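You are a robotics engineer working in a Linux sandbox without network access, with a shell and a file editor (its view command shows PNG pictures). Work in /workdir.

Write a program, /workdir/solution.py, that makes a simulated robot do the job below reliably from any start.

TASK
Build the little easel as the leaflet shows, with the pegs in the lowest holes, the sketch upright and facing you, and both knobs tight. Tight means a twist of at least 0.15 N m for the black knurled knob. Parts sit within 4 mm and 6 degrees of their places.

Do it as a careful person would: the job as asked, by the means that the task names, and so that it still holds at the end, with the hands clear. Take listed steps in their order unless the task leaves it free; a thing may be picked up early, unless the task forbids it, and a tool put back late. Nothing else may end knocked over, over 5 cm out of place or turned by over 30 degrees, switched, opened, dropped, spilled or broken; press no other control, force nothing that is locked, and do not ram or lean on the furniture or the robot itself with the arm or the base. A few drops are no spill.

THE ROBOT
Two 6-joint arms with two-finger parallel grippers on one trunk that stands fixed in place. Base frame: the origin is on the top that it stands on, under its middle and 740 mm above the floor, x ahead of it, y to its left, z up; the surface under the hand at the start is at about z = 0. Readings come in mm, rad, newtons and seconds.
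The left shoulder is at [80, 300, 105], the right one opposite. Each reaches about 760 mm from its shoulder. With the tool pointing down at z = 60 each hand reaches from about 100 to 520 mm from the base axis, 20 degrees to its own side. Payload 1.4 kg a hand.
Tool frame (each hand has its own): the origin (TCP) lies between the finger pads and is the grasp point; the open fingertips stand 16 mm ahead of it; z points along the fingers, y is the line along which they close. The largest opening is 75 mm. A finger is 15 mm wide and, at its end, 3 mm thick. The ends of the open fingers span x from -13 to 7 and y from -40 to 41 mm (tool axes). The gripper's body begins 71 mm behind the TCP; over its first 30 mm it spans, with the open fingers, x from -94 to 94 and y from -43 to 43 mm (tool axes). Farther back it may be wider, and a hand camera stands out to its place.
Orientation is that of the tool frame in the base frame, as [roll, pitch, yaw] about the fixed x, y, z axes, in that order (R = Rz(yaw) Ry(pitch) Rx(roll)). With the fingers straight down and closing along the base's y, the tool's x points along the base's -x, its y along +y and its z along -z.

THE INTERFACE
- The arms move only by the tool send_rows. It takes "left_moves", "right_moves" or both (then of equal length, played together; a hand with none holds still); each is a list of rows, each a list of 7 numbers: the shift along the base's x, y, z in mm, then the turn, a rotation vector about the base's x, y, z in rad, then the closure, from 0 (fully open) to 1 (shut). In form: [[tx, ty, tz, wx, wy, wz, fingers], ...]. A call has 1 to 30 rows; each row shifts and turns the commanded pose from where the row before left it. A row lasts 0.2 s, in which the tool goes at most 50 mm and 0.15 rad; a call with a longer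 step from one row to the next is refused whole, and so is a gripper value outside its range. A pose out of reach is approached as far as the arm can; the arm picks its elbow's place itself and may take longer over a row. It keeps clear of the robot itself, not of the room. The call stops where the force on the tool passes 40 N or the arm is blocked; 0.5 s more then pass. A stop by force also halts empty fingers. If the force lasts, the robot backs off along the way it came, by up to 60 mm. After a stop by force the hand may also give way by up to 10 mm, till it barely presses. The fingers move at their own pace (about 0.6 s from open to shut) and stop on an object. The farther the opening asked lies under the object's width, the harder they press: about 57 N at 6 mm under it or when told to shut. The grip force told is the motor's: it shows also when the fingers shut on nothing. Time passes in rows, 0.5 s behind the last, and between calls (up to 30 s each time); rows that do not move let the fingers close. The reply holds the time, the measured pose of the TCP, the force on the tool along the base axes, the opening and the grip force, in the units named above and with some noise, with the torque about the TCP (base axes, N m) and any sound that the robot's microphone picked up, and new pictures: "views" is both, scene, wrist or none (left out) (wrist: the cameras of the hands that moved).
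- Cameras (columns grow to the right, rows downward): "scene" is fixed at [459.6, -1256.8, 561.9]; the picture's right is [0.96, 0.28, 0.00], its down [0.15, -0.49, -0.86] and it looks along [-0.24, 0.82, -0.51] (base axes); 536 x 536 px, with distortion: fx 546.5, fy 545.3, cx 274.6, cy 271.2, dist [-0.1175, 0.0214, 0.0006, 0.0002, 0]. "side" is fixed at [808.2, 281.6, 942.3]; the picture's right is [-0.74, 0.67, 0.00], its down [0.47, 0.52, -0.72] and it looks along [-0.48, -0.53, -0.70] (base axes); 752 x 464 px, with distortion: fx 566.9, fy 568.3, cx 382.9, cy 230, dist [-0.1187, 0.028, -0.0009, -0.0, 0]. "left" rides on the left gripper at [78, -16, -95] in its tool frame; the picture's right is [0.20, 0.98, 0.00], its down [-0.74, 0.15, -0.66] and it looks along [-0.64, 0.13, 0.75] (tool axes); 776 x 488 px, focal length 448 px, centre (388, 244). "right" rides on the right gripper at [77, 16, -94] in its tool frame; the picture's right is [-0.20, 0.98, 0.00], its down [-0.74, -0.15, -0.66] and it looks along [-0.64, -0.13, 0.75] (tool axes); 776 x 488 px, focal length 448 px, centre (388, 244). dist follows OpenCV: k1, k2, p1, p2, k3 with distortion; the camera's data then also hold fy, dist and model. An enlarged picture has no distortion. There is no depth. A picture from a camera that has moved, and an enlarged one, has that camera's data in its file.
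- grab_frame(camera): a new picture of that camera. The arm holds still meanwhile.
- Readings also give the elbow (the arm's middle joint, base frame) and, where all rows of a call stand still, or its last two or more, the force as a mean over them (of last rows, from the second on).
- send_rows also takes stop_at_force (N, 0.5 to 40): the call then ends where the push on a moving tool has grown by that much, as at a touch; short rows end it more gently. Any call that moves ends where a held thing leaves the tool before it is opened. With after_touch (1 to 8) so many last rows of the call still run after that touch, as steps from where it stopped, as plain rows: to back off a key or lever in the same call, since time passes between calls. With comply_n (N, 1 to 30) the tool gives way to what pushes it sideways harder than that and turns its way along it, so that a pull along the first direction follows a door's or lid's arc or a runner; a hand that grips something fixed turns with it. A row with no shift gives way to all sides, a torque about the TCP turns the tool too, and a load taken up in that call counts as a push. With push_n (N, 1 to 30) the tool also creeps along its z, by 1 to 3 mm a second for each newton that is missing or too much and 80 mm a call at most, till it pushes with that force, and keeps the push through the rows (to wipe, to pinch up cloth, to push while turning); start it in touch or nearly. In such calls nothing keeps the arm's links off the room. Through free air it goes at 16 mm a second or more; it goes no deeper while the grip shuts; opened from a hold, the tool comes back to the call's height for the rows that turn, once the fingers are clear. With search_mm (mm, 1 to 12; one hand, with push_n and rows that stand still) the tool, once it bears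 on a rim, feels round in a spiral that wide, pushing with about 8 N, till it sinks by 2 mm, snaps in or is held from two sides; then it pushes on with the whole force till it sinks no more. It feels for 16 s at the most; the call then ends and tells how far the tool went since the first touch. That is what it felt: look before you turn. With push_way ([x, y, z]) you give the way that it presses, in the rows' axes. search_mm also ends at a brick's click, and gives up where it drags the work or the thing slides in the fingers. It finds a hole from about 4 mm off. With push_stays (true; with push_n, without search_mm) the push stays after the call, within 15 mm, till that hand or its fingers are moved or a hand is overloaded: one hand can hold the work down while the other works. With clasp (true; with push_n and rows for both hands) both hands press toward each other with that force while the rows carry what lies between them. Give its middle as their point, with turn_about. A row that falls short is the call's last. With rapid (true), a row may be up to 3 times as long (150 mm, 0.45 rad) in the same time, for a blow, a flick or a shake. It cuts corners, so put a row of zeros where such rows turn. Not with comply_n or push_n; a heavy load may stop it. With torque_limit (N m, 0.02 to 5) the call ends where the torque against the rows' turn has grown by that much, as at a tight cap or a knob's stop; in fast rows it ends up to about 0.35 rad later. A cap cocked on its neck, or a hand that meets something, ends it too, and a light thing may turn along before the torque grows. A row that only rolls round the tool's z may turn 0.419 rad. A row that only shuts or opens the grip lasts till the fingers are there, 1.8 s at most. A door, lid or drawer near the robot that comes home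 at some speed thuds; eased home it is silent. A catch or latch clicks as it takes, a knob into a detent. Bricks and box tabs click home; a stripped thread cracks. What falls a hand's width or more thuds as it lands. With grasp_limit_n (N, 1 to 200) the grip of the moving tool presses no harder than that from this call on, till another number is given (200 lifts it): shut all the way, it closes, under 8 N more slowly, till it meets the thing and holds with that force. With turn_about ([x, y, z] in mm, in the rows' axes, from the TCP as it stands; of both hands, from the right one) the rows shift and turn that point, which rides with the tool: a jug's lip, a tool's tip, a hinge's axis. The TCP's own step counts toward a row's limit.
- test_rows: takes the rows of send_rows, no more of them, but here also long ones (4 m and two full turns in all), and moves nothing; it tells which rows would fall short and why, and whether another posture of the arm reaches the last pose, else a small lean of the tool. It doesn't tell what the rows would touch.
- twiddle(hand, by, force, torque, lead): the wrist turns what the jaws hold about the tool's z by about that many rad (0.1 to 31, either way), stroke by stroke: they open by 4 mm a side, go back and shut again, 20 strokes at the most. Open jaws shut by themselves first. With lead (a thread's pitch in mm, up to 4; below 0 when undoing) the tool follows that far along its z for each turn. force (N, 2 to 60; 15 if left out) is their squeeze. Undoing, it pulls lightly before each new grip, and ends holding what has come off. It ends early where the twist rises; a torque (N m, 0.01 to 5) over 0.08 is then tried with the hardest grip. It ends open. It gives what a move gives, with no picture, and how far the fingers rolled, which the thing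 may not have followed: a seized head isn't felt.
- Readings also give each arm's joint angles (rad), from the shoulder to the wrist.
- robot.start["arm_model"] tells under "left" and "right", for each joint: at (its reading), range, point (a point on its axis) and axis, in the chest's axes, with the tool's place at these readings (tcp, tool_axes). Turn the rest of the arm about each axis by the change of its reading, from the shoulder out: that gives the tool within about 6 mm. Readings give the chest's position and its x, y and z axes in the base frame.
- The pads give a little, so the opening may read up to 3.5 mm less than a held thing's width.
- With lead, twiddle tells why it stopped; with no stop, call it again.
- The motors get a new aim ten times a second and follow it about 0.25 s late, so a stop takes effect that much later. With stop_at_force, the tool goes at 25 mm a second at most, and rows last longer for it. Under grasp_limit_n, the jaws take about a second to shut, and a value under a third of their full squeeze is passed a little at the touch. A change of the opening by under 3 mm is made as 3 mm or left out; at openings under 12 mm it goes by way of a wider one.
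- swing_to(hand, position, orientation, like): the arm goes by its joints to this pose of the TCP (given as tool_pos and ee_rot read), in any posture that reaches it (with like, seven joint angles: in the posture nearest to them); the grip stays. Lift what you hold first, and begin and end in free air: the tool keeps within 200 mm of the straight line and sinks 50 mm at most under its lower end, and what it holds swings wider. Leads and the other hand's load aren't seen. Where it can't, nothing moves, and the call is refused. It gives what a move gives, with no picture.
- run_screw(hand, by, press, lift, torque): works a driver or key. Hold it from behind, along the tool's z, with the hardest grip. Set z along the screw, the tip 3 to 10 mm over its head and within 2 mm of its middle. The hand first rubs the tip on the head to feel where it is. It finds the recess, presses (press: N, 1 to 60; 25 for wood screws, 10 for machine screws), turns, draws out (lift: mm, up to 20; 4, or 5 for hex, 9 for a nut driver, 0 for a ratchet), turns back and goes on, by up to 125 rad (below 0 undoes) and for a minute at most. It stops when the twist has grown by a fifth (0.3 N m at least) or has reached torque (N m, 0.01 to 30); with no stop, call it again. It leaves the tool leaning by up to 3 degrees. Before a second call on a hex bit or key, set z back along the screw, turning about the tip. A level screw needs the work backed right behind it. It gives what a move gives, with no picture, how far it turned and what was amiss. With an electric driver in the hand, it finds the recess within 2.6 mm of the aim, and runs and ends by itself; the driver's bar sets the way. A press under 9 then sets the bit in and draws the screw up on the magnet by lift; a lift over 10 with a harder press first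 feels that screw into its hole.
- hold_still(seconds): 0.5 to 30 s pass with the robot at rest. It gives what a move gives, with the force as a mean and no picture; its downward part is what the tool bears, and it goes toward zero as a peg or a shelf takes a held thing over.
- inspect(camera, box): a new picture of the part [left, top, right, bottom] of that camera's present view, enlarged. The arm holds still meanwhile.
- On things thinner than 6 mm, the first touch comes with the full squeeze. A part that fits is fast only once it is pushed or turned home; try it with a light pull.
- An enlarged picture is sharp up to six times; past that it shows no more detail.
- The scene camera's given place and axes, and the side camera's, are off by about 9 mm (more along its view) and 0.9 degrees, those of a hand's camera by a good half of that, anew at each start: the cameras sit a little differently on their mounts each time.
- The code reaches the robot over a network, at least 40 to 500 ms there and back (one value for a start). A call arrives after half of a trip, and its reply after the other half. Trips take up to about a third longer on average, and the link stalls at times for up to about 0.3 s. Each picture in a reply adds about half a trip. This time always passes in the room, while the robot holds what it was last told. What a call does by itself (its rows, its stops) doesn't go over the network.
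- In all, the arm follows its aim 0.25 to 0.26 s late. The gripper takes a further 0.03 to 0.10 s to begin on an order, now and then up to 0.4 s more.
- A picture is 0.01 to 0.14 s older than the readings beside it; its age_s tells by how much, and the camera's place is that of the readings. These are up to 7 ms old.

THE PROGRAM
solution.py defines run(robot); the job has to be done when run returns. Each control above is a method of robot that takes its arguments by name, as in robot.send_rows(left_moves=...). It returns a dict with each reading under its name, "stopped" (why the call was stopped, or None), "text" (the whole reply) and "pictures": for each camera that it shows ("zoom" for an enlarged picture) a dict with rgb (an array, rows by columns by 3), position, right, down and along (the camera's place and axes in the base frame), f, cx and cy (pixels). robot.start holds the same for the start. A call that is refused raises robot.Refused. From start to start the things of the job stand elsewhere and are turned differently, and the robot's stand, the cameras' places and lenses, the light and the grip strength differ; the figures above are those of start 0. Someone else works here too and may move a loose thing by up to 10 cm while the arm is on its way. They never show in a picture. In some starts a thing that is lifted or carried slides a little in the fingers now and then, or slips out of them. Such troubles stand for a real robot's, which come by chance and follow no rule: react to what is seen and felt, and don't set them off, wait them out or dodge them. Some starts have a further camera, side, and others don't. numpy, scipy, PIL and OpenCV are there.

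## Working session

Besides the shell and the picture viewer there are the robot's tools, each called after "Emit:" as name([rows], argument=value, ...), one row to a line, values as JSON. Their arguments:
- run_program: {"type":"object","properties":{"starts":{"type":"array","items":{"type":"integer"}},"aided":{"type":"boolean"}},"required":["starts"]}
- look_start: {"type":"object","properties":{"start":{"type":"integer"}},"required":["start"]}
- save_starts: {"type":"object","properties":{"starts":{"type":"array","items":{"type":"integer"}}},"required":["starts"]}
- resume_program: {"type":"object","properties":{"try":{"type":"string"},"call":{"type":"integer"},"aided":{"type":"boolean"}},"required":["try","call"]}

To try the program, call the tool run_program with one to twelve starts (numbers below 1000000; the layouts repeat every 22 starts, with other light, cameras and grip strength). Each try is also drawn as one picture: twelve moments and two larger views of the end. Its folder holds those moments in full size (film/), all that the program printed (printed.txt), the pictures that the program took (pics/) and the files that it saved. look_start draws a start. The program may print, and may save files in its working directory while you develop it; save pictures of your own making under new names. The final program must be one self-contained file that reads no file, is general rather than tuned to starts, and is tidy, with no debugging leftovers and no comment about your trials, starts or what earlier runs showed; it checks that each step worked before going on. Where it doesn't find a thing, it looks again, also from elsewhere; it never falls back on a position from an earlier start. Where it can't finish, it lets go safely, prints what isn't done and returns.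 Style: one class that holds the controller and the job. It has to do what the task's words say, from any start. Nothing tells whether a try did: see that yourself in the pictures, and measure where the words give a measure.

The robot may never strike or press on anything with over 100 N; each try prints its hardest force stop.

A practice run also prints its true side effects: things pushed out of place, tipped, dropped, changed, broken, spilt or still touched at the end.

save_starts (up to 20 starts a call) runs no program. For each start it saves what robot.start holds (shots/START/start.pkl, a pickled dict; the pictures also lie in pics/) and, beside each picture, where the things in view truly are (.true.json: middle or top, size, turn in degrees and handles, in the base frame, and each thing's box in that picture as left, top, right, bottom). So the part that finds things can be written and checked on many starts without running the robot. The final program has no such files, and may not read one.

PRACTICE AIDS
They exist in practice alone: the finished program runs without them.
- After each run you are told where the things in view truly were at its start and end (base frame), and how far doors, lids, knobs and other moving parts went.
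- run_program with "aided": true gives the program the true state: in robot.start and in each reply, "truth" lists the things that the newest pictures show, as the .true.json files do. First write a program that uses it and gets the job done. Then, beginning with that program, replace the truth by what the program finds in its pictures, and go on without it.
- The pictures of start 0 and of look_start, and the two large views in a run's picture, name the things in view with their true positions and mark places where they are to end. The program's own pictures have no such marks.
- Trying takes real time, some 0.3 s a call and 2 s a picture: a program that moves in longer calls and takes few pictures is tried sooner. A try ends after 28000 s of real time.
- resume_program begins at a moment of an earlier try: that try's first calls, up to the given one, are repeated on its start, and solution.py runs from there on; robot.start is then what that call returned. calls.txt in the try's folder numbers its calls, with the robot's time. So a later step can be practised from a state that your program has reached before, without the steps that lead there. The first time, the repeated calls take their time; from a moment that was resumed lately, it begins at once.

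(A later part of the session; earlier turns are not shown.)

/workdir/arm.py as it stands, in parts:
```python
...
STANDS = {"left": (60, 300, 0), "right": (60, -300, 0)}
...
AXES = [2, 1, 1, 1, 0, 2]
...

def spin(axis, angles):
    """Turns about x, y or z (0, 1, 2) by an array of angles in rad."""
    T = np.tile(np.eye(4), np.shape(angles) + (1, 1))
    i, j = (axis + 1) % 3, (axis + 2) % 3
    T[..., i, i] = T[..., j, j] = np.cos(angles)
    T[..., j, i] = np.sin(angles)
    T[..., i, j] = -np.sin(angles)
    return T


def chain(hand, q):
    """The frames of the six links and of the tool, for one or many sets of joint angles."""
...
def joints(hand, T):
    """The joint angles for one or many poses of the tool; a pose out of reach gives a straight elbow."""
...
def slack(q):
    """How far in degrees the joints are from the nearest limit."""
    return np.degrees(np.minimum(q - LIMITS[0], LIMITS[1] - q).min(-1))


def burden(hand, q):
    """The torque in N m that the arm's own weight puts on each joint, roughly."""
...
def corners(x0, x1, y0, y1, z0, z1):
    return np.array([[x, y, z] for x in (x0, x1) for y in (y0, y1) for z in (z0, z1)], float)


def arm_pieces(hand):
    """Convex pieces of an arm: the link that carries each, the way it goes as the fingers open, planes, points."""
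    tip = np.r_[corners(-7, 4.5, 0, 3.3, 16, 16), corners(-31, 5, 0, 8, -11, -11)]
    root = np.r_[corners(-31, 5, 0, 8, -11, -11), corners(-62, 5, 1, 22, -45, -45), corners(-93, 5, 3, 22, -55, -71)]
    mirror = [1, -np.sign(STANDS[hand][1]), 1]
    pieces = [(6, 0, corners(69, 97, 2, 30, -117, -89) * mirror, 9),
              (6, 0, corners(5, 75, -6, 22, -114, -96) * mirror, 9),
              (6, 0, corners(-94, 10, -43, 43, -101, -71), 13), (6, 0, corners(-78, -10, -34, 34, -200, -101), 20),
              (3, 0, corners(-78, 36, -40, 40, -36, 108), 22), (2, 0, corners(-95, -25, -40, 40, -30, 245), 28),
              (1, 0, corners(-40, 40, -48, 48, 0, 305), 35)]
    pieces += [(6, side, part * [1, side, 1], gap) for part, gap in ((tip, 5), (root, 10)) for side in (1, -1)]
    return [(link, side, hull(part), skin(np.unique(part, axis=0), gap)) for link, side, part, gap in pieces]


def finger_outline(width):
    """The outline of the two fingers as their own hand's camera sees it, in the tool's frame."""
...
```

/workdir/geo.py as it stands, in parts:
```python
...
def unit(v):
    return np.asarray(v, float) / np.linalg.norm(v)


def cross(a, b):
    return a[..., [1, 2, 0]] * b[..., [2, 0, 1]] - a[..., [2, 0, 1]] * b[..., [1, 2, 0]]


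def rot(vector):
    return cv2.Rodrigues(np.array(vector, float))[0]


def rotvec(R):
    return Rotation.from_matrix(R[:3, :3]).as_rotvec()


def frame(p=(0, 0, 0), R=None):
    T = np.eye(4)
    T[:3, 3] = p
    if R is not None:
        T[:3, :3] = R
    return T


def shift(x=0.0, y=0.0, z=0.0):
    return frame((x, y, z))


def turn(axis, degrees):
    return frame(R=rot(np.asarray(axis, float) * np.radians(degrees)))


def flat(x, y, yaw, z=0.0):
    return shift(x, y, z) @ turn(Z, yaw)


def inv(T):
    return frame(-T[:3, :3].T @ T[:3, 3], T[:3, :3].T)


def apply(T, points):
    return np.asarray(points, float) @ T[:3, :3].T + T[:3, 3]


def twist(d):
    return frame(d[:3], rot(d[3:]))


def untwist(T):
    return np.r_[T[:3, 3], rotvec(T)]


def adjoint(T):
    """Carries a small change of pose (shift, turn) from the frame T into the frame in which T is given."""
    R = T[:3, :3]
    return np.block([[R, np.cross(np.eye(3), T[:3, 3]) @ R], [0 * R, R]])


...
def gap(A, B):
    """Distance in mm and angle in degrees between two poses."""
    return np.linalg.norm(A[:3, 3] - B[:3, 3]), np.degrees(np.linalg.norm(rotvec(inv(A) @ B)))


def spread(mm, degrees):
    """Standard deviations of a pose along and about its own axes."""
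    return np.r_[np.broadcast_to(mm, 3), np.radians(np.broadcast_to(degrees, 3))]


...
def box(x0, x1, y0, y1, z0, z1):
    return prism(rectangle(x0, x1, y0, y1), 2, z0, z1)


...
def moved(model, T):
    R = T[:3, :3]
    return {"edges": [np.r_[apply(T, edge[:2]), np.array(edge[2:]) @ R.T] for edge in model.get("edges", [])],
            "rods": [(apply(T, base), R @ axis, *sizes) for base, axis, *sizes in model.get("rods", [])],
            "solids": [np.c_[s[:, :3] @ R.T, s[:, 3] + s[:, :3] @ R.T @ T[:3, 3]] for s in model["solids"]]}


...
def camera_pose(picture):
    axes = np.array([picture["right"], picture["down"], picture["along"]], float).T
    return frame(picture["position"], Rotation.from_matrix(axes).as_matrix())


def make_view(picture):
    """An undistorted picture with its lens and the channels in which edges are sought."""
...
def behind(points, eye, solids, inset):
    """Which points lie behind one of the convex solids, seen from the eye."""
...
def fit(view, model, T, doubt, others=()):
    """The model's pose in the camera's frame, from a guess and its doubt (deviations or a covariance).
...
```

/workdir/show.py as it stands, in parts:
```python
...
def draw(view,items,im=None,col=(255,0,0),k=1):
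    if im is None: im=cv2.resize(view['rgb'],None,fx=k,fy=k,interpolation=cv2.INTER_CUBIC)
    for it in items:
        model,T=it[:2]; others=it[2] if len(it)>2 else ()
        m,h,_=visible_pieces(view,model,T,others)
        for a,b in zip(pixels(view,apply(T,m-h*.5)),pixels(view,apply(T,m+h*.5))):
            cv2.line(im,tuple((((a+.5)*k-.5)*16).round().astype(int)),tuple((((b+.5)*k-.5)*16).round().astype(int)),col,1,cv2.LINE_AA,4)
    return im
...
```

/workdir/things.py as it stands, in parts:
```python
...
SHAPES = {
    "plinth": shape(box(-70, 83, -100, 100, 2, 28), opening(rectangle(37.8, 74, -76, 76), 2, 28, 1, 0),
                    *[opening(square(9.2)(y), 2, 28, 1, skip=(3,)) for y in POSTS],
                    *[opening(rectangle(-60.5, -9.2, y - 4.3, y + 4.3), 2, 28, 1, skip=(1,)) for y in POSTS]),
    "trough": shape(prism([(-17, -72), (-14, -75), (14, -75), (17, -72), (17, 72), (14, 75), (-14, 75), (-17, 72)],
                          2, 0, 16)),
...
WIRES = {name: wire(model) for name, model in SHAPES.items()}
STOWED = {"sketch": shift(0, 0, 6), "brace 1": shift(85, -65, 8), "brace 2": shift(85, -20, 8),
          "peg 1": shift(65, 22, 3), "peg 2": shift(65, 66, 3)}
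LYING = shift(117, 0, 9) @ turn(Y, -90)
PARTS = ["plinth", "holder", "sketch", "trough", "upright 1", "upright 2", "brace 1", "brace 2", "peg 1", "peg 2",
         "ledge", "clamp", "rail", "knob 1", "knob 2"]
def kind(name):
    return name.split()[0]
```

View /workdir/m.png

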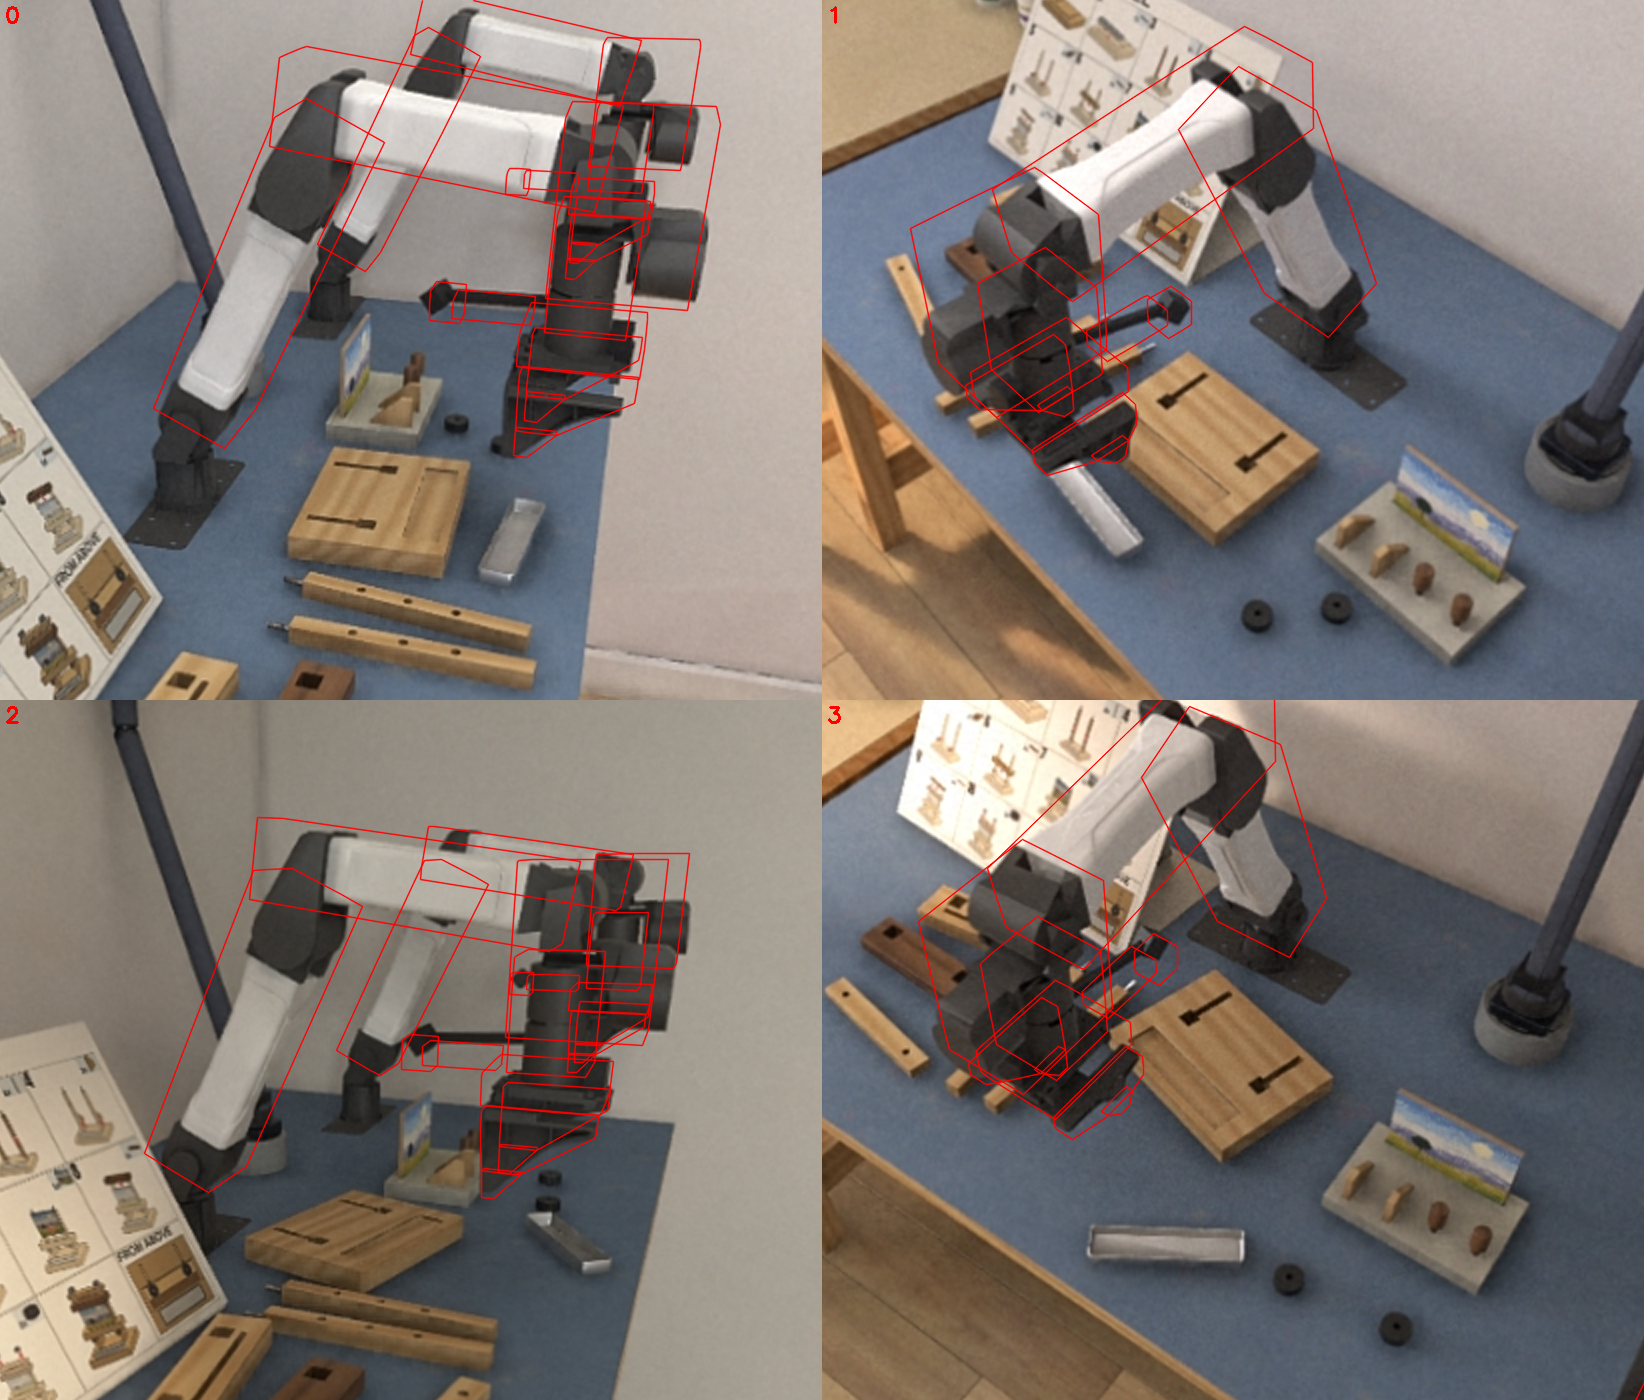

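```bash
cd /workdir; python3 - <<'E'
s=open('arm.py').read()
a=s.index('    mirror = [1, -np.sign'); b=s.index('    pieces += [(6, side')
s=s[:a]+'''    camera = apply(MOUNTS[hand], corners(-12, 12, -12, 12, -27, -1))
    stalk = np.r_[corners(-12, -12, -7, 7, -116, -101), apply(MOUNTS[hand], corners(-7, 7, -7, 7, -21, -7))]
    pieces = [(6, 0, camera, 10), (6, 0, stalk, 11), (6, 0, corners(-94, 10, -43, 43, -101, -71), 14),
              (6, 0, corners(-77, -11, -33, 33, -200, -101), 22), (3, 0, corners(-76, 34, -36, 36, -36, 106), 24),
              (2, 0, corners(-85, -5, -32, 32, 0, 235), 30), (1, 0, corners(-38, 38, -42, 42, 0, 305), 38)]
'''+s[b:]
s=s.replace('((tip, 5), (root, 10))','((tip, 6), (root, 11))')
s=s.replace('''

def spin(''','''FLEX = np.radians([0, 0.07, 0.1, 0.55, 0.4, 0.55])
MOUNTS = {"left": twist([77.8, -16.1, -95.3, -0.5996, -0.4879, 1.3035]),
          "right": twist([77.8, 16.1, -95.3, -0.5154, -0.6321, 1.6896])}


def spin(''',1)
open('arm.py','w').write(s)
E
cat > core.py <<'E'
from scipy.sparse.csgraph import dijkstra
from things import *

ARMS = {hand: arm_pieces(hand) for hand in STANDS}
TRUNK = box(-50, 50, -50, 50, 0, 900)["solids"]
ON_TABLE = spread([20, 20, 0.3], [0.1, 0.1, 8])
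WOBBLE = spread(0.7, 0.25)


class Setback(Exception):
    """A step did not go as it should."""


class Core:
    def __init__(self, robot):
        self.robot = robot
        self.random = np.random.default_rng(1)
        self.reading, self.width, self.force = {}, {}, {}
        self.closure = dict.fromkeys(STANDS, 0.0)
        self.note(robot.start)
        names = PARTS + ["scene", "side"] + [hand + end for hand in STANDS for end in ("", " eye", " zero", " flex")]
        self.slot = {name: slice(6 * i, 6 * i + 6) for i, name in enumerate(names)}
        self.cover = np.zeros((6 * len(names),) * 2)
        self.parent, self.local = {}, {}
        self.mount = {}
        pictures = robot.start["pictures"]
        for hand in STANDS:
            self.mount[hand] = inv(self.reading[hand]) @ camera_pose(pictures[hand])
            self.believe(hand + " zero", None, np.zeros(6), np.radians([1.5] * 3 + [2.2] * 3))
            self.believe(hand + " flex", None, FLEX.copy(), 0.4 * FLEX)
            self.believe(hand, None, np.eye(4), WOBBLE)
            self.believe(hand + " eye", hand, self.mount[hand], spread(5, 0.6))
        self.lens = {name: {key: value for key, value in picture.items() if key != "rgb"} | {"size": picture["rgb"].shape}
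                     for name, picture in pictures.items()}
        self.fixed = [name for name in ("scene", "side") if name in pictures]
        for name in self.fixed:
            self.believe(name, None, camera_pose(pictures[name]), spread([8, 8, 14], 0.9))

    # ------------------------------------------------------------ what is where
    # One Kalman filter holds the arms' errors, the cameras' mounts and every part's pose on its parent.

    def note(self, reply):
        for hand in STANDS:
            if hand + "_tool_pos" in reply:
                R = Rotation.from_euler("xyz", reply[hand + "_ee_rot"]).as_matrix()
                self.reading[hand] = frame(reply[hand + "_tool_pos"], R)
                self.width[hand] = max(reply[hand + "_gripper_width"], 0.0)
                self.force[hand] = np.array(reply[hand + "_force"])
        return reply

    def believe(self, name, parent, value, doubt):
        """Starts an estimate afresh."""
        slot = self.slot[name]
        self.parent[name], self.local[name] = parent, value
        self.cover[slot, :] = self.cover[:, slot] = 0
        self.cover[slot, slot] = np.diag(doubt ** 2)

    def loosen(self, name, doubt, about=np.eye(4)):
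        """Adds doubt to a pose, along and about the axes of a frame that is given in the thing's own."""
        A = adjoint(about) * doubt
        self.cover[self.slot[name], self.slot[name]] += A @ A.T

    def bend(self, hand, q):
        """By how much the joints truly stand beyond their readings."""
        return self.local[hand + " zero"] + self.local[hand + " flex"] * burden(hand, q)

    def angles(self, hand):
        q = joints(hand, self.reading[hand])
        return q + self.bend(hand, q)

    def track(self, name):
        """A thing's pose in the room, and how it changes with the filter's state."""
        T, J = np.eye(4), np.zeros((6, len(self.cover)))
        if name is None:
            return T, J
        if name in STANDS:
            q = self.angles(name)
            F = chain(name, q)
            T, near = F[6], inv(F[6]) @ F[:6]
            axes = near[np.arange(6), :3, AXES]
            J[:, self.slot[name + " zero"]] = np.c_[cross(near[:, :3, 3], axes), axes].T
            J[:, self.slot[name + " flex"]] = J[:, self.slot[name + " zero"]] * burden(name, q)
        else:
            T, J = self.track(self.parent[name])
        J = adjoint(inv(self.local[name])) @ J
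        J[:, self.slot[name]] += np.eye(6)
        return T @ self.local[name], J

    def pose(self, name):
        return self.track(name)[0]

    def relation(self, base, name):
        (A, JA), (B, JB) = self.track(base), self.track(name)
        T = inv(A) @ B
        return T, JB - adjoint(inv(T)) @ JA

    def doubt(self, base, name, point=(0, 0, 0)):
        """How far a point of one thing may be off, seen from another: deviations along the first's axes."""
        H = (adjoint(frame(-np.array(point, float))) @ self.relation(base, name)[1])[:3]
        return np.sqrt(np.diag(H @ self.cover @ H.T))

    def attach(self, name, parent):
        """From now on the thing rides with this parent."""
        A = np.eye(len(self.cover))
        self.local[name], A[self.slot[name]] = self.relation(parent, name)
        self.parent[name] = parent
        self.cover = A @ self.cover @ A.T

    def absorb(self, base, name, pose, info, pull=np.zeros(6)):
        """Takes in a measured pose of one thing seen from another."""
        applied = np.zeros(len(self.cover))
        for _ in range(3):
            T, H = self.relation(base, name)
            gain = self.cover @ H.T @ np.linalg.inv(np.eye(6) + info @ H @ self.cover @ H.T)
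            step = gain @ (info @ (untwist(inv(T) @ pose) + H @ applied) + pull) - applied
            applied += step
            for key, value in self.local.items():
                change = step[self.slot[key]]
                self.local[key] = value + change if value.ndim == 1 else value @ twist(change)
        self.cover = self.cover - gain @ info @ H @ self.cover
        self.cover = (self.cover + self.cover.T) / 2

    def shake(self, hand, before):
        """After a move, the hand's small play no longer is what it was."""
        mm, degrees = gap(before, self.reading[hand])
        keep = np.exp(-min(mm + 3 * degrees, 3) / 30 - (mm + 3 * degrees) / 150)
        slot = self.slot[hand]
        self.local[hand] = twist(keep * untwist(self.local[hand]))
        self.cover[slot, :] *= keep
        self.cover[:, slot] *= keep
        self.loosen(hand, np.sqrt(1 - keep ** 2) * WOBBLE, shift(z=-100))

    def known(self):
        return [name for name in PARTS if name in self.local]

    def rides(self, name, carrier):
        return name is not None and (name == carrier or self.rides(self.parent[name], carrier))

    def load(self, hand):
        return [name for name in self.known() if self.rides(name, hand)]

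    def arm_bodies(self, hand):
        """An arm's pieces as it stands: (solids, pose in the room)."""
        F = chain(hand, self.angles(hand))
        F[6] = self.pose(hand)
        return [([planes], F[link] @ shift(y=side * self.width[hand] / 2)) for link, side, planes, _ in ARMS[hand]]

    # ------------------------------------------------------------ seeing

    def eye(self, camera):
        return camera + " eye" if camera in STANDS else camera

    def screens(self, camera, name, parts=None):
        """The solids that may hide a thing from a camera, in the room's frame."""
        bodies = [(SHAPES[kind(n)]["solids"], self.pose(n)) for n in self.known() if n != name]
        for hand in STANDS:
            bodies += self.arm_bodies(hand)[2 * (hand == camera):]
        return [s for solids, T in bodies for s in moved({"solids": solids}, T)["solids"]]

    def picture(self, camera, points=None):
        """A view from that camera, enlarged round these points of the room where that shows more."""
        lens = self.lens[camera]
        size = np.array(lens["size"][1::-1], float)
        zoom = 1.0
        if points is not None:
            seen = apply(inv(self.pose(self.eye(camera))), points)
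            ray = (seen[:, :2] / np.maximum(seen[:, 2:], 1)).clip(-1, 1)
            ray *= 1 + (lens["dist"][0] if lens.get("dist") is not None else 0) * (ray ** 2).sum(1, keepdims=True)
            uv = (ray * lens["f"] + [lens["cx"], lens["cy"]]).clip(0, size)
            zoom = min(6.0, (size / (np.ptp(uv, axis=0) + 0.05 * lens["f"])).min(), seen[:, 2].mean() / lens["f"] / 0.2)
        if zoom < 1.3:
            picture = self.robot.grab_frame(camera=camera)["pictures"][camera]
        else:
            half = size / zoom / 2
            middle = np.clip((uv.min(0) + uv.max(0)) / 2, half, size - half)
            window = [int(round(value)) for value in np.r_[middle - half, middle + half]]
            picture = self.robot.inspect(camera=camera, box=window)["pictures"]["zoom"]
        view = make_view(picture) | {"camera": camera}
        if camera in STANDS:
            self.reading[camera] = view["pose"] @ inv(self.mount[camera])
        return view

    def match(self, view, name, model=None, extra=None):
        """Fits a thing to a view from where it is believed to be."""
        eye = self.eye(view["camera"])
        T, H = self.relation(eye, name)
        others = [] if model else moved({"solids": self.screens(view["camera"], name)}, inv(self.pose(eye)))["solids"]
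        cover = H @ self.cover @ H.T + np.diag(spread(0.15, 0.05) ** 2 + (0 if extra is None else extra ** 2))
        return fit(view, model or SHAPES[kind(name)], T, cover, others)

    def accept(self, view, name, found):
        eye = self.eye(view["camera"])
        blur = np.diag(spread(0.12, 0.1) ** 2)
        soften = np.linalg.inv(np.eye(6) + found["info"] @ blur)
        self.absorb(eye, name, found["pose"], soften @ found["info"], soften @ found["pull"])

    def study(self, view, names):
        """Refines the named things from a view. Gives for each True (seen), False (missed) or None (hidden)."""
        verdict = {}
        for name in names:
            found = self.match(view, name)
            self.trace(view, name, found)
            verdict[name] = None if found["pieces"] < 10 else bool(found["share"] > 0.55 and found["odds"] < 5)
            if verdict[name]:
                self.accept(view, name, found)
        return verdict

    def trace(self, view, name, found):
        pass

    def outline(self, name):
        return apply(self.pose(name), WIRES[kind(name)])

    def look(self, camera, names, points=None):
        return self.study(self.picture(camera, points), names)

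    def see_fingers(self, view):
        hand = view["camera"]
        found = self.match(view, hand, finger_outline(self.width[hand]))
        if found["share"] > 0.7:
            self.accept(view, hand, found)

    # ------------------------------------------------------------ keeping clear

    def obstacles(self, hand, skip=(), placed=None):
        """What an arm must keep clear of: (planes, lowest corner, highest corner) in the room's frame."""
        poses = {name: self.pose(name) for name in self.known() if not self.rides(name, hand)} | (placed or {})
        bodies = [(SHAPES[kind(name)]["solids"], T, WIRES[kind(name)]) for name, T in poses.items() if name not in skip]
        other = "left" if hand == "right" else "right"
        if other not in skip:
            bodies += [(solids, T, piece[3]) for (solids, T), piece in zip(self.arm_bodies(other), ARMS[other])]
        bodies.append((TRUNK, np.eye(4), corners(-50, 50, -50, 50, 0, 900)))
        return [(moved({"solids": solids}, T)["solids"], apply(T, points).min(0), apply(T, points).max(0))
                for solids, T, points in bodies]

    def clearance(self, hand, q, obstacles, width, carried=np.zeros((0, 3)), far=40.0):
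        """For each set of joint angles, how near the arm and what it carries come to anything, in mm."""
        F = chain(hand, np.atleast_2d(q))
        clouds = [(link, points + Y * side * width / 2) for link, side, _, points in ARMS[hand]] + [(6, carried)]
        cloud = np.concatenate([points @ F[:, link, :3, :3].transpose(0, 2, 1) + F[:, link, None, :3, 3]
                                for link, points in clouds], axis=1)
        room = np.minimum(cloud[..., 2], far)
        x, y, z = np.ascontiguousarray(cloud.reshape(-1, 3).T)
        for solids, low, high in obstacles:
            near = np.flatnonzero(z < high[2] + far)
            for values, i in ((x, 0), (y, 1), (z, 2)):
                near = near[np.abs(values[near] - (low[i] + high[i]) / 2) < (high[i] - low[i]) / 2 + far]
            for planes in solids if len(near) else ():
                distance = (planes[:, :3] @ cloud.reshape(-1, 3)[near].T - planes[:, 3:]).max(0)
                room.flat[near] = np.minimum(room.flat[near], distance)
        return room.min(1)

    def carried(self, hand):
        return np.concatenate([np.zeros((0, 3))] + [apply(self.relation(hand, name)[0], WIRES[kind(name)])
                                                    for name in self.load(hand)])

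    def route(self, hand, goal, margin=22.0):
        """Joint angles that lead to the goal's and keep clear of everything."""
        obstacles, carried, width = self.obstacles(hand), self.carried(hand), self.width[hand]
        ends = np.array([self.angles(hand), goal])
        room = self.clearance(hand, ends, obstacles, width, carried)
        lever = np.array([420, 400, 330, 230, 180, 110])

        def needed(q):
            away = np.linalg.norm((q[:, None] - ends) * lever, axis=2)
            return np.minimum(margin, (np.minimum(room - 1.5, 0.75 * room) + 0.12 * away).min(1))

        def free(a, b):
            q = np.linspace(a, b, int(np.linalg.norm((b - a) * lever) / 16) + 2)
            return all((self.clearance(hand, part, obstacles, width, carried) >= needed(part)).all()
                       for part in (q[2::4], q[1::2], q[::4]) if len(part))

        if free(*ends):
            return ends
        for wander in (0.2, 0.4, 0.6):
            nodes = ends[0] + np.outer(self.random.uniform(-0.2, 1.2, 260).clip(0, 1), ends[1] - ends[0])
            nodes += wander * (self.random.normal(size=nodes.shape) * [0.5, 0.7, 0.7, 1, 0.7, 1] - [0, 0.7, 0.3, 0.7, 0, 0])
            T = chain(hand, ends)[:, 6]
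            raised = [joints(hand, shift(z=up) @ T[end] @ shift(z=-back))
                      for end in (0, 1) for up, back in ((25, 0), (0, 25), (50, 0), (0, 55), (35, 35), (90, 0))]
            nodes = np.r_[raised, nodes]
            nodes = nodes[slack(nodes) > 3]
            nodes = np.r_[ends, nodes[self.clearance(hand, nodes, obstacles, width, carried) > needed(nodes) + 2]]
            cost = np.linalg.norm((nodes[:, None] - nodes) * lever, axis=2) + 40
            cost[0, 1] = np.inf
            passed = set()
            for _ in range(120):
                length, before = dijkstra(cost, directed=False, indices=1, return_predecessors=True)
                if not np.isfinite(length[0]):
                    break
                path = [0]
                while path[-1] != 1:
                    path.append(before[path[-1]])
                for a, b in zip(path, path[1:]):
                    if (a, b) not in passed and not free(nodes[a], nodes[b]):
                        cost[a, b] = cost[b, a] = np.inf
                        break
                    passed.add((a, b))
                else:
                    return nodes[path]
        raise Setback(f"the {hand} arm finds no free way")

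    # ------------------------------------------------------------ moving

    def send(self, hand, steps, **options):
        """Plays steps (shift, turn) of one hand. Gives the last reply; a stop ends them."""
        before = self.reading[hand]
        rows = [[*map(float, step), self.closure[hand]] for step in steps]
        for first in range(0, len(rows), 30):
            reply = self.note(self.robot.send_rows(**{hand + "_moves": rows[first:first + 30]}, **options))
            if reply["stopped"]:
                break
        self.shake(hand, before)
        return reply

    def as_read(self, hand, q):
        """What the tool's pose reads when the joints truly stand at these angles."""
        return chain(hand, q - self.bend(hand, q))[6]

    def steps(self, poses, pace):
        """Rows that pass through these poses, none longer than the pace in mm."""
        rows = []
        for A, B in zip(poses, poses[1:]):
            step = np.r_[B[:3, 3] - A[:3, 3], rotvec(B @ inv(A))]
            count = int(max(np.linalg.norm(step[:3]) / pace, np.linalg.norm(step[3:]) / min(0.14, pace / 200))) + 1
            rows += [step / count] * count
        return rows

    def travel(self, hand, T, margin=22.0):
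        """Goes to a pose by a free way."""
        nodes = self.route(hand, joints(hand, T), margin)
        pace = 28 if self.load(hand) else 42
        poses = [self.reading[hand]]
        for a, b in zip(nodes, nodes[1:]):
            F = chain(hand, np.linspace(a, b, 12))[:, 6]
            mm, degrees = np.sum([gap(A, B) for A, B in zip(F, F[1:])], axis=0)
            count = int(max(mm / pace, degrees / pace * 6) * 1.15) + 2
            ease = np.linspace(0, 1, count + 1)[1:]
            poses += [self.as_read(hand, a + (b - a) * (s - np.sin(2 * np.pi * s) / 25)) for s in ease]
        reply = self.send(hand, self.steps(poses, 48) + [np.zeros(6)] * 2)
        if reply["stopped"]:
            raise Setback(f"the {hand} arm was stopped on its way: {reply['stopped']}")

    def shortfall(self, hand, T):
        """The row that would bring the tool to this pose."""
        goal = self.as_read(hand, joints(hand, T @ inv(self.local[hand])))
        return np.r_[goal[:3, 3] - self.reading[hand][:3, 3], rotvec(goal @ inv(self.reading[hand]))]

    def go(self, hand, T, pace=15.0, **options):
        """Goes straight to a pose."""
        step = self.shortfall(hand, T)
        start = self.reading[hand]
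        goal = frame(start[:3, 3] + step[:3], rot(step[3:]) @ start[:3, :3])
        return self.send(hand, self.steps([start, goal], pace) + [np.zeros(6)] * 2, **options)

    def settle(self, hand, T, within=1.0, tries=3, point=(0, 0, 0)):
        """Corrects till a point of the tool is where it would be in this pose. Gives how far it is off."""
        for attempt in range(tries + 1):
            now = self.pose(hand)
            miss = np.linalg.norm(apply(now, point) - apply(T, point))
            if attempt == tries or (miss < within and gap(now, T)[1] < within * 0.8):
                return miss
            self.go(hand, T)

    def grip(self, hand, width, force=None):
        """Opens or shuts to a width in mm, with no more than a force in N."""
        self.closure[hand] = float(np.clip(1 - width / 75, 0, 1))
        self.send(hand, [np.zeros(6)], grasp_limit_n=force or 200)
        return self.width[hand]

    def viewpoint(self, hand, points, distance=220.0, toward=Z, scatter=0.45, skip=None, margin=35.0):
        """A pose of the tool from which its camera sees these points well, from about that direction."""
        count, middle = 2500, (points.min(0) + points.max(0)) / 2
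        back = unit(toward) + scatter * self.random.normal(size=(count, 3))
        back /= np.linalg.norm(back, axis=1)[:, None]
        right = cross(self.random.normal(size=(count, 3)), back)
        right /= np.linalg.norm(right, axis=1)[:, None]
        C = np.tile(np.eye(4), (count, 1, 1))
        stretch = self.random.uniform(0.85, 1.5, count)
        C[:, :3] = np.stack([right, cross(right, back), -back, middle + back * distance * stretch[:, None]], axis=2)
        C = C @ turn(X, -9)
        q = joints(hand, C @ inv(self.local[hand + " eye"]))
        cost = (np.abs(q - self.angles(hand)) @ [1.5, 1, 1, 0.7, 0.7, 0.5] * 0.12 + 2.5 * (1 - back @ unit(toward))
                + 0.8 * np.abs(np.log(stretch)) + np.where(slack(q) > 6, 0, np.inf))
        best = np.argsort(cost)[:60]
        best = best[np.isfinite(cost[best])]
        obstacles = self.obstacles(hand)
        screens = [s for solids, _, _ in self.obstacles(hand, [skip]) for s in solids]
        if len(best):
            best = best[self.clearance(hand, q[best], obstacles, self.width[hand], self.carried(hand)) > margin][:20]
        if not len(best):
            raise Setback(f"the {hand} hand finds no place to look from")
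        some = points[::len(points) // 60 + 1]
        hidden = [behind(some, C[i, :3, 3], screens, 1.0).mean() for i in best]
        return chain(hand, q[best[np.argmin(cost[best] + 2 * np.array(hidden))]])[6]
E
cat > devk.py <<'E'
import sys,os,pickle,signal,time,copy
from core import *
from show import draw
np.set_printoptions(precision=2,suppress=True,linewidth=200)
def watchdog(sec):
    def h(*a): print('WATCHDOG'); raise SystemExit('watchdog')
    signal.signal(signal.SIGALRM,h); signal.alarm(sec)
class Proxy:
    """Counts and logs calls, keeps the newest truth."""
    def __init__(s,robot,n=0):
        s._r=robot; s.start=robot.start; s.Refused=robot.Refused; s.n=n; s.truth={}; s.t0=time.time(); s.time=robot.start.get('time_s',0)
        s.f=open('log.txt','w'); s.take(robot.start)
    def take(s,r):
        if r.get('truth'): s.last_truth=r['truth']
    def log(s,*a): print(*a,file=s.f,flush=True)
    def __getattr__(s,name):
        fn=getattr(s._r,name)
        def call(**kw):
            r=fn(**kw); s.n+=1; s.take(r); s.time=r.get('time_s',s.time); s.last=r
            if name=='send_rows':
                for h in STANDS:
                    if h+'_moves' in kw:
                        m=np.array(kw[h+'_moves']); o={k:(np.round(v,2).tolist() if not isinstance(v,(str,bool)) else v) for k,v in kw.items() if 'moves' not in k}
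                        s.log(f'#{s.n} t{s.time:.0f} {h[0]} {len(m)}r',m[:,:3].sum(0).round(1),np.degrees(m[:,3:6].sum(0)).round(1),'c%.2f'%m[-1,6],o or '','->',np.array(r[h+'_tool_pos']),'F',np.array(r[h+'_force']),'T',np.array(r[h+'_ft_torque']),'w',r[h+'_gripper_width'],'g',r[h+'_grasp_force'],r['stopped'] or '')
                extra=[l for l in r['text'].split('\n') if not l.startswith(('left_','right_','time_s','chest')) and l.strip()]
                if extra: s.log('   TEXT',' | '.join(extra)[:400])
            else: s.log(f'#{s.n}',name,kw)
            return r
        return call
TRUE={'easel plinth':'plinth','easel upright':'upright','easel brace':'brace','ledge peg':'peg','dust trough':'trough','easel ledge':'ledge','cornfield sketch':'sketch','dark clamp bar':'clamp','easel top rail':'rail','black knurled knob':'knob'}
def centre(k):
    w=WIRES[k]; c=(w.min(0)+w.max(0))/2
    if k=='plinth': c[2]=14
    return c
def true_poses(things):
    out={};cnt={}
    for t in things:
        k=TRUE.get(t['name'])
        if k in(None,'brace','peg'): continue
        c=t['centre']; T=flat(c[0],c[1],t['yaw']-90)
        if k=='upright': T=T@LYING
        else: T=T@shift(-centre(k)[0])
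        if k=='sketch': k='holder'
        if k in('upright','knob'): cnt[k]=cnt.get(k,0)+1; k=f'{k} {cnt[k]}'
        out[k]=T
    return out
class DevMix:
    def trace(s,view,name,found):
        eye=s.eye(view['camera']); T=s.relation(eye,name)[0]; k=kind(name)
        d=untwist(inv(T@frame(centre(k)))@found['pose']@frame(centre(k)))
        s.robot.log(f"   see {view['camera']} {name}: share {found['share']:.2f} n {found['pieces']} odds {found.get('odds',0):.1f} d",d[:3].round(1),np.degrees(d[3:]).round(1))
        if 'im' not in view: view['im']=view['rgb'].copy()
        oth=moved({'solids':s.screens(view['camera'],name)},inv(s.pose(eye)))['solids']
        draw(view,[(SHAPES[k],found['pose'],oth)],view['im'],(255,0,0) if found['share']>.55 else (255,255,0))
        os.makedirs('ov',exist_ok=True); cv2.imwrite(f"ov/{s.robot.n:04d}_{view['camera']}.jpg",view['im'][:,:,::-1])
    def log(s,*a): s.robot.log(*a)
    def say(s,*a): print(*a); s.robot.log('==',*a)
    def from_truth(s):
        for k,T in true_poses(s.robot.last_truth).items(): s.believe(k,None,T,spread([3,3,.3],[.1,.1,2]))
        for k,T in STOWED.items(): s.believe(k,'holder',T,spread([.5,.5,.2],1.))
    def check(s,names=None):
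        """distance of the estimates to the truth in the newest pictures"""
        out=[]
        for n in names or s.known():
            k=kind(n); c=apply(s.pose(n),centre(k)); ts=[t for t in s.robot.last_truth if TRUE.get(t['name'])==k]
            if ts:
                t=min(ts,key=lambda t:np.linalg.norm(c-t['centre'])); loc=apply(inv(s.pose('plinth')),t['centre'])
                out.append(f"{n} err{(c-t['centre']).round(1)} inplinth{loc.round(1)} yaw{t['yaw']} tilt{t['tilt']}")
        s.say('; '.join(out))
    def save(s,tag):
        d={k:v for k,v in s.__dict__.items() if k!='robot'}
        pickle.dump((s.robot.n,d),open(f'ck_{tag}.pkl','wb')); s.say(f'CK {tag} call {s.robot.n} t {s.robot.time:.0f} real {time.time()-s.robot.t0:.0f}')
    @classmethod
    def restore(cls,robot,path):
        n,d=pickle.load(open(path,'rb')); s=cls.__new__(cls); s.__dict__.update(d); s.robot=Proxy(robot,n); s.note(robot.start); return s
E
cat > solution.py <<'E'
import sys; sys.path.insert(0,'/workdir')
from devk import *
class B(DevMix,Core): pass
def run(robot):
    watchdog(600)
    b=B(Proxy(robot)); b.from_truth()
    for h in STANDS: b.see_fingers(make_view(robot.start['pictures'][h])|{'camera':h})
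    names=['plinth','holder','sketch','upright 1','upright 2','trough','ledge','clamp','rail','brace 1','brace 2','peg 1','peg 2','knob 1','knob 2']
    for c in b.fixed: b.look(c,names,np.r_[b.outline('plinth'),b.outline('holder')])
    for h,n in(('right','plinth'),('left','holder')):
        for az in (0,70,140,210,280):
            tw=apply(turn(Z,az),[.8,0,1])
            b.travel(h,b.viewpoint(h,b.outline(n),260,tw,skip=n),35)
            b.look(h,[n]+[m for m in names if m!=n])
            b.log(h,np.degrees(b.local[h+' zero']),np.degrees(b.local[h+' flex']),untwist(inv(b.mount[h])@b.local[h+' eye'])[:3],b.doubt(h,n))
    b.check(['plinth','sketch','upright 1','trough','knob 1','ledge'])
    b.save('cal')
E
cat > fake.py <<'E'
"""Kinematics-only stand-in for the robot, to test planning code offline."""
from devk import *
class Fake:
    class Refused(Exception): pass
    def __init__(s,k):
        import json
        s.start=pickle.load(open(f'/workdir/shots/{k}/start.pkl','rb')); th={}
        for c in('scene','side','right','left'):
            f=f'/workdir/shots/{k}/pics/000_{c}.true.json'
            if os.path.exists(f):
                for t in json.load(open(f))['things']: th[t['name'],tuple(t['centre'])]=t
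        s.start['truth']=list(th.values()); s.r={k:v for k,v in s.start.items() if k not in('pictures','truth')}; s.r['text']=''
        s.T={h:frame(s.r[h+'_tool_pos'],Rotation.from_euler('xyz',s.r[h+'_ee_rot']).as_matrix()) for h in STANDS}; s.rows=0; s.pics=0
    def send_rows(s,**kw):
        for h in STANDS:
            rows=kw.get(h+'_moves',[]); assert len(rows)<=30
            for r in rows:
                assert np.linalg.norm(r[:3])<=50 and np.linalg.norm(r[3:6])<=.15,r
                s.T[h]=frame(s.T[h][:3,3]+r[:3],rot(r[3:6])@s.T[h][:3,:3]); s.r[h+'_gripper_width']=75*(1-r[6]); s.rows+=1
            s.r[h+'_tool_pos']=s.T[h][:3,3].round(1).tolist(); s.r[h+'_ee_rot']=Rotation.from_matrix(s.T[h][:3,:3]).as_euler('xyz').tolist()
        return dict(s.r)
    def grab_frame(s,camera,name=None):
        p=dict(s.start['pictures'][camera]); s.pics+=1
        if camera in STANDS:
            C=s.T[camera]@MOUNTS[camera]; p.update(position=C[:3,3],right=C[:3,0],down=C[:3,1],along=C[:3,2],rgb=np.full_like(p['rgb'],100))
        return {'pictures':{name or camera:p},'stopped':None,'text':''}
    def inspect(s,camera,box): return s.grab_frame(camera,'zoom')
if __name__=='__main__':
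    import solution
    os.makedirs('/tmp/fk',exist_ok=True); os.chdir('/tmp/fk')
    for k in sys.argv[1:]:
        f=Fake(int(k)); t=time.time(); solution.run(f); print('start',k,'rows',f.rows,'pics',f.pics,'cpu %.0f'%(time.time()-t))
E
timeout 300 python3 fake.py 0; head -30 /tmp/fk/log.txt; grep '^#' /tmp/fk/log.txt | cut -c1-150
```

```text
plinth err[ 0.6  0.2 -0. ] inplinth[ 5.9 -0.2 14. ] yaw92.0 tilt0; sketch err[ 0.2  0.1 -0. ] inplinth[-79.  257.7  56. ] yaw90.0 tilt0; upright 1 err[-0.  -0.2  0.4] inplinth[  53.6 -167.8    9. ] yaw82.0 tilt90; trough err[-0.  -0.7  0. ] inplinth[141.2 -24.5   8. ] yaw84.0 tilt0; knob 1 err[-0.2 -0.1  0. ] inplinth[112.8 185.5   8. ] yaw114.0 tilt0; ledge err[-0.  -0.1 -0. ] inplinth[ -93.6 -393.2   12.1] yaw86.0 tilt0
CK cal call 22 t 0 real 21
start 0 rows 133 pics 12 cpu 21
#1 inspect {'camera': 'scene', 'box': [253, 172, 384, 303]}
   see scene plinth: share 0.95 n 55 odds 0.6 d [-6.7 -6.1  1.1] [0.  0.  0.1]
   see scene holder: share 1.00 n 19 odds 0.5 d [-1.1  1.4  0.2] [ 0.1 -0.   0.7]
   see scene sketch: share 0.87 n 15 odds 0.3 d [-0.   0.3 -0.3] [ 0.1 -0.  -0.4]
   see scene upright 1: share 0.98 n 50 odds 0.7 d [-1.3  1.4  2.3] [-0.1  0.1 -0.7]
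   see scene upright 2: share 0.98 n 48 odds 0.4 d [-0.4  0.2  0.1] [-0.   0.  -0.7]
   see scene trough: share 0.86 n 22 odds 0.2 d [-0.4 -0.6 -0.1] [ 0.  0. -0.]
   see scene ledge: share 0.98 n 57 odds 0.6 d [ 0.4  2.2 -2. ] [ 0.1  0.  -0.3]
   see scene clamp: share 0.88 n 40 odds 0.5 d [-0.4  1.6 -1.2] [ 0.  0. -0.]
   see scene rail: share 0.96 n 48 odds 0.2 d [-0.3  0.2 -0.3] [0.  0.  0.3]
   see scene brace 1: share 1.00 n 9 odds 0.2 d [-0.3  0.1  0.1] [-0.  -0.  -0.1]
   see scene brace 2: share 0.88 n 8 odds 0.1 d [-0.1  0.1  0.1] [-0.  0. -0.]
   see scene peg 1: share 0.00 n 0 odds 0.0 d [-0.  0.  0.] [0. 0. 0.]
   see scene peg 2: share 0.00 n 0 odds 0.0 d [ 0. -0. -0.] [0. 0. 0.]
   see scene knob 1: share 0.90 n 10 odds 0.3 d [0.8 0.3 0.2] [ 0. -0. -0.]
   see scene knob 2: share 0.95 n 20 odds 0.2 d [-0.1  0.6  0. ] [ 0. -0.  0.]
#2 inspect {'camera': 'side', 'box': [292, 226, 589, 409]}
   see side plinth: share 0.97 n 58 odds 0.6 d [-2.8 -0.3 -4.7] [-0.1 -0.2 -0.5]
   see side holder: share 0.87 n 30 odds 0.6 d [ 0.9 -1.3 -1.3] [-0.1 -0.1 -0.3]
   see side sketch: share 1.00 n 23 odds 0.2 d [ 0.  -0.1 -0.1] [ 0.1  0.1 -0.1]
   see side upright 1: share 0.92 n 13 odds 0.3 d [ 0.6  0.4 -0.7] [ 0.  -0.   0.2]
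   see side upright 2: share 1.00 n 7 odds 0.2 d [-0.   0.3 -0.3] [0.  0.  0.1]
   see side trough: share 0.65 n 23 odds 0.3 d [ 0.4 -0.1  0.3] [ 0.   0.  -0.2]
   see side ledge: share 0.00 n 0 odds 0.0 d [-0. -0. -0.] [0. 0. 0.]
   see side clamp: share 0.00 n 0 odds 0.0 d [0. 0. 0.] [0. 0. 0.]
   see side rail: share 0.81 n 16 odds 0.5 d [ 0.9  0.4 -0. ] [0. 0. 0.]
   see side brace 1: share 0.78 n 9 odds 0.2 d [-0.  -0.1  0.1] [ 0.1 -0.1 -0. ]
   see side brace 2: share 0.67 n 9 odds 0.1 d [ 0. -0. -0.] [ 0.  0. -0.]
   see side peg 1: share 0.94 n 17 odds 0.3 d [ 0.1 -0.2 -0.1] [ 0.1  0.1 -0. ]
   see side peg 2: share 0.95 n 20 odds 0.3 d [ 0.1 -0.2 -0.2] [ 0.1  0.1 -0.1]
#1 inspect {'camera': 'scene', 'box': [253, 172, 384, 303]}
#2 inspect {'camera': 'side', 'box': [292, 226, 589, 409]}
#3 t0 r 21r [-107.    -1.5   -2.4] [  22.8   28.  -102.7] c0.00  -> [ 292.6 -298.3  128.3] F [-0.5 -0.6 -0.2] T [ 0.   -0.03  0.01] w 75.0 g 0.1 
#4 grab_frame {'camera': 'right'}
#5 t0 r 7r [-1.  41.1 13. ] [-17.4  -2.3   6.3] c0.00  -> [ 291.7 -257.2  141.3] F [-0.5 -0.6 -0.2] T [ 0.   -0.03  0.01] w 75.0 g 0.1 
#6 grab_frame {'camera': 'right'}
#7 t0 r 16r [-56.8  -7.2  -6.6] [-6.8 -6.8 78.1] c0.00  -> [ 234.8 -264.3  134.7] F [-0.5 -0.6 -0.2] T [ 0.   -0.03  0.01] w 75.0 g 0.1 
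#8 grab_frame {'camera': 'right'}
#9 t0 r 12r [-12.4 -62.8  -3.1] [ 8.  -9.3 51.2] c0.00  -> [ 222.4 -327.2  131.6] F [-0.5 -0.6 -0.2] T [ 0.   -0.03  0.01] w 75.0 g 0.1 
#10 grab_frame {'camera': 'right'}
#11 t0 r 12r [ 47.8 -23.   -9.7] [-1.  -4.9 53.6] c0.00  -> [ 270.3 -350.2  122. ] F [-0.5 -0.6 -0.2] T [ 0.   -0.03  0.01] w 75.0 g 0.1 
#12 grab_frame {'camera': 'right'}
#13 t0 l 19r [-104.1 -295.8   21.3] [-22.8  58.5  62.7] c0.00  -> [295.8   0.8 138.6] F [-0.1  0.3  0.5] T [-0.03  0.02 -0.01] w 75.0 g 0.2 
#14 grab_frame {'camera': 'left'}
#15 t0 l 12r [-34.2  43.8  16.5] [-28.7 -27.5 -29.3] c0.00  -> [261.6  44.6 155.1] F [-0.1  0.3  0.5] T [-0.03  0.02 -0.01] w 75.0 g 0.2 
#16 grab_frame {'camera': 'left'}
#17 t0 l 11r [-43.7  20.8 -20.3] [-12.8 -20.9  -6. ] c0.00  -> [218.   65.3 134.9] F [-0.1  0.3  0.5] T [-0.03  0.02 -0.01] w 75.0 g 0.2 
#18 grab_frame {'camera': 'left'}
#19 t0 l 12r [-29.2 -82.8  64.2] [32.3 -4.7 10.7] c0.00  -> [188.7 -17.4 199.1] F [-0.1  0.3  0.5] T [-0.03  0.02 -0.01] w 75.0 g 0.2 
#20 grab_frame {'camera': 'left'}
#21 t0 l 11r [ 83.8 -21.7 -32.8] [10.5 28.2 37.3] c0.00  -> [272.5 -39.2 166.3] F [-0.1  0.3  0.5] T [-0.03  0.02 -0.01] w 75.0 g 0.2 
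#22 grab_frame {'camera': 'left'}
```

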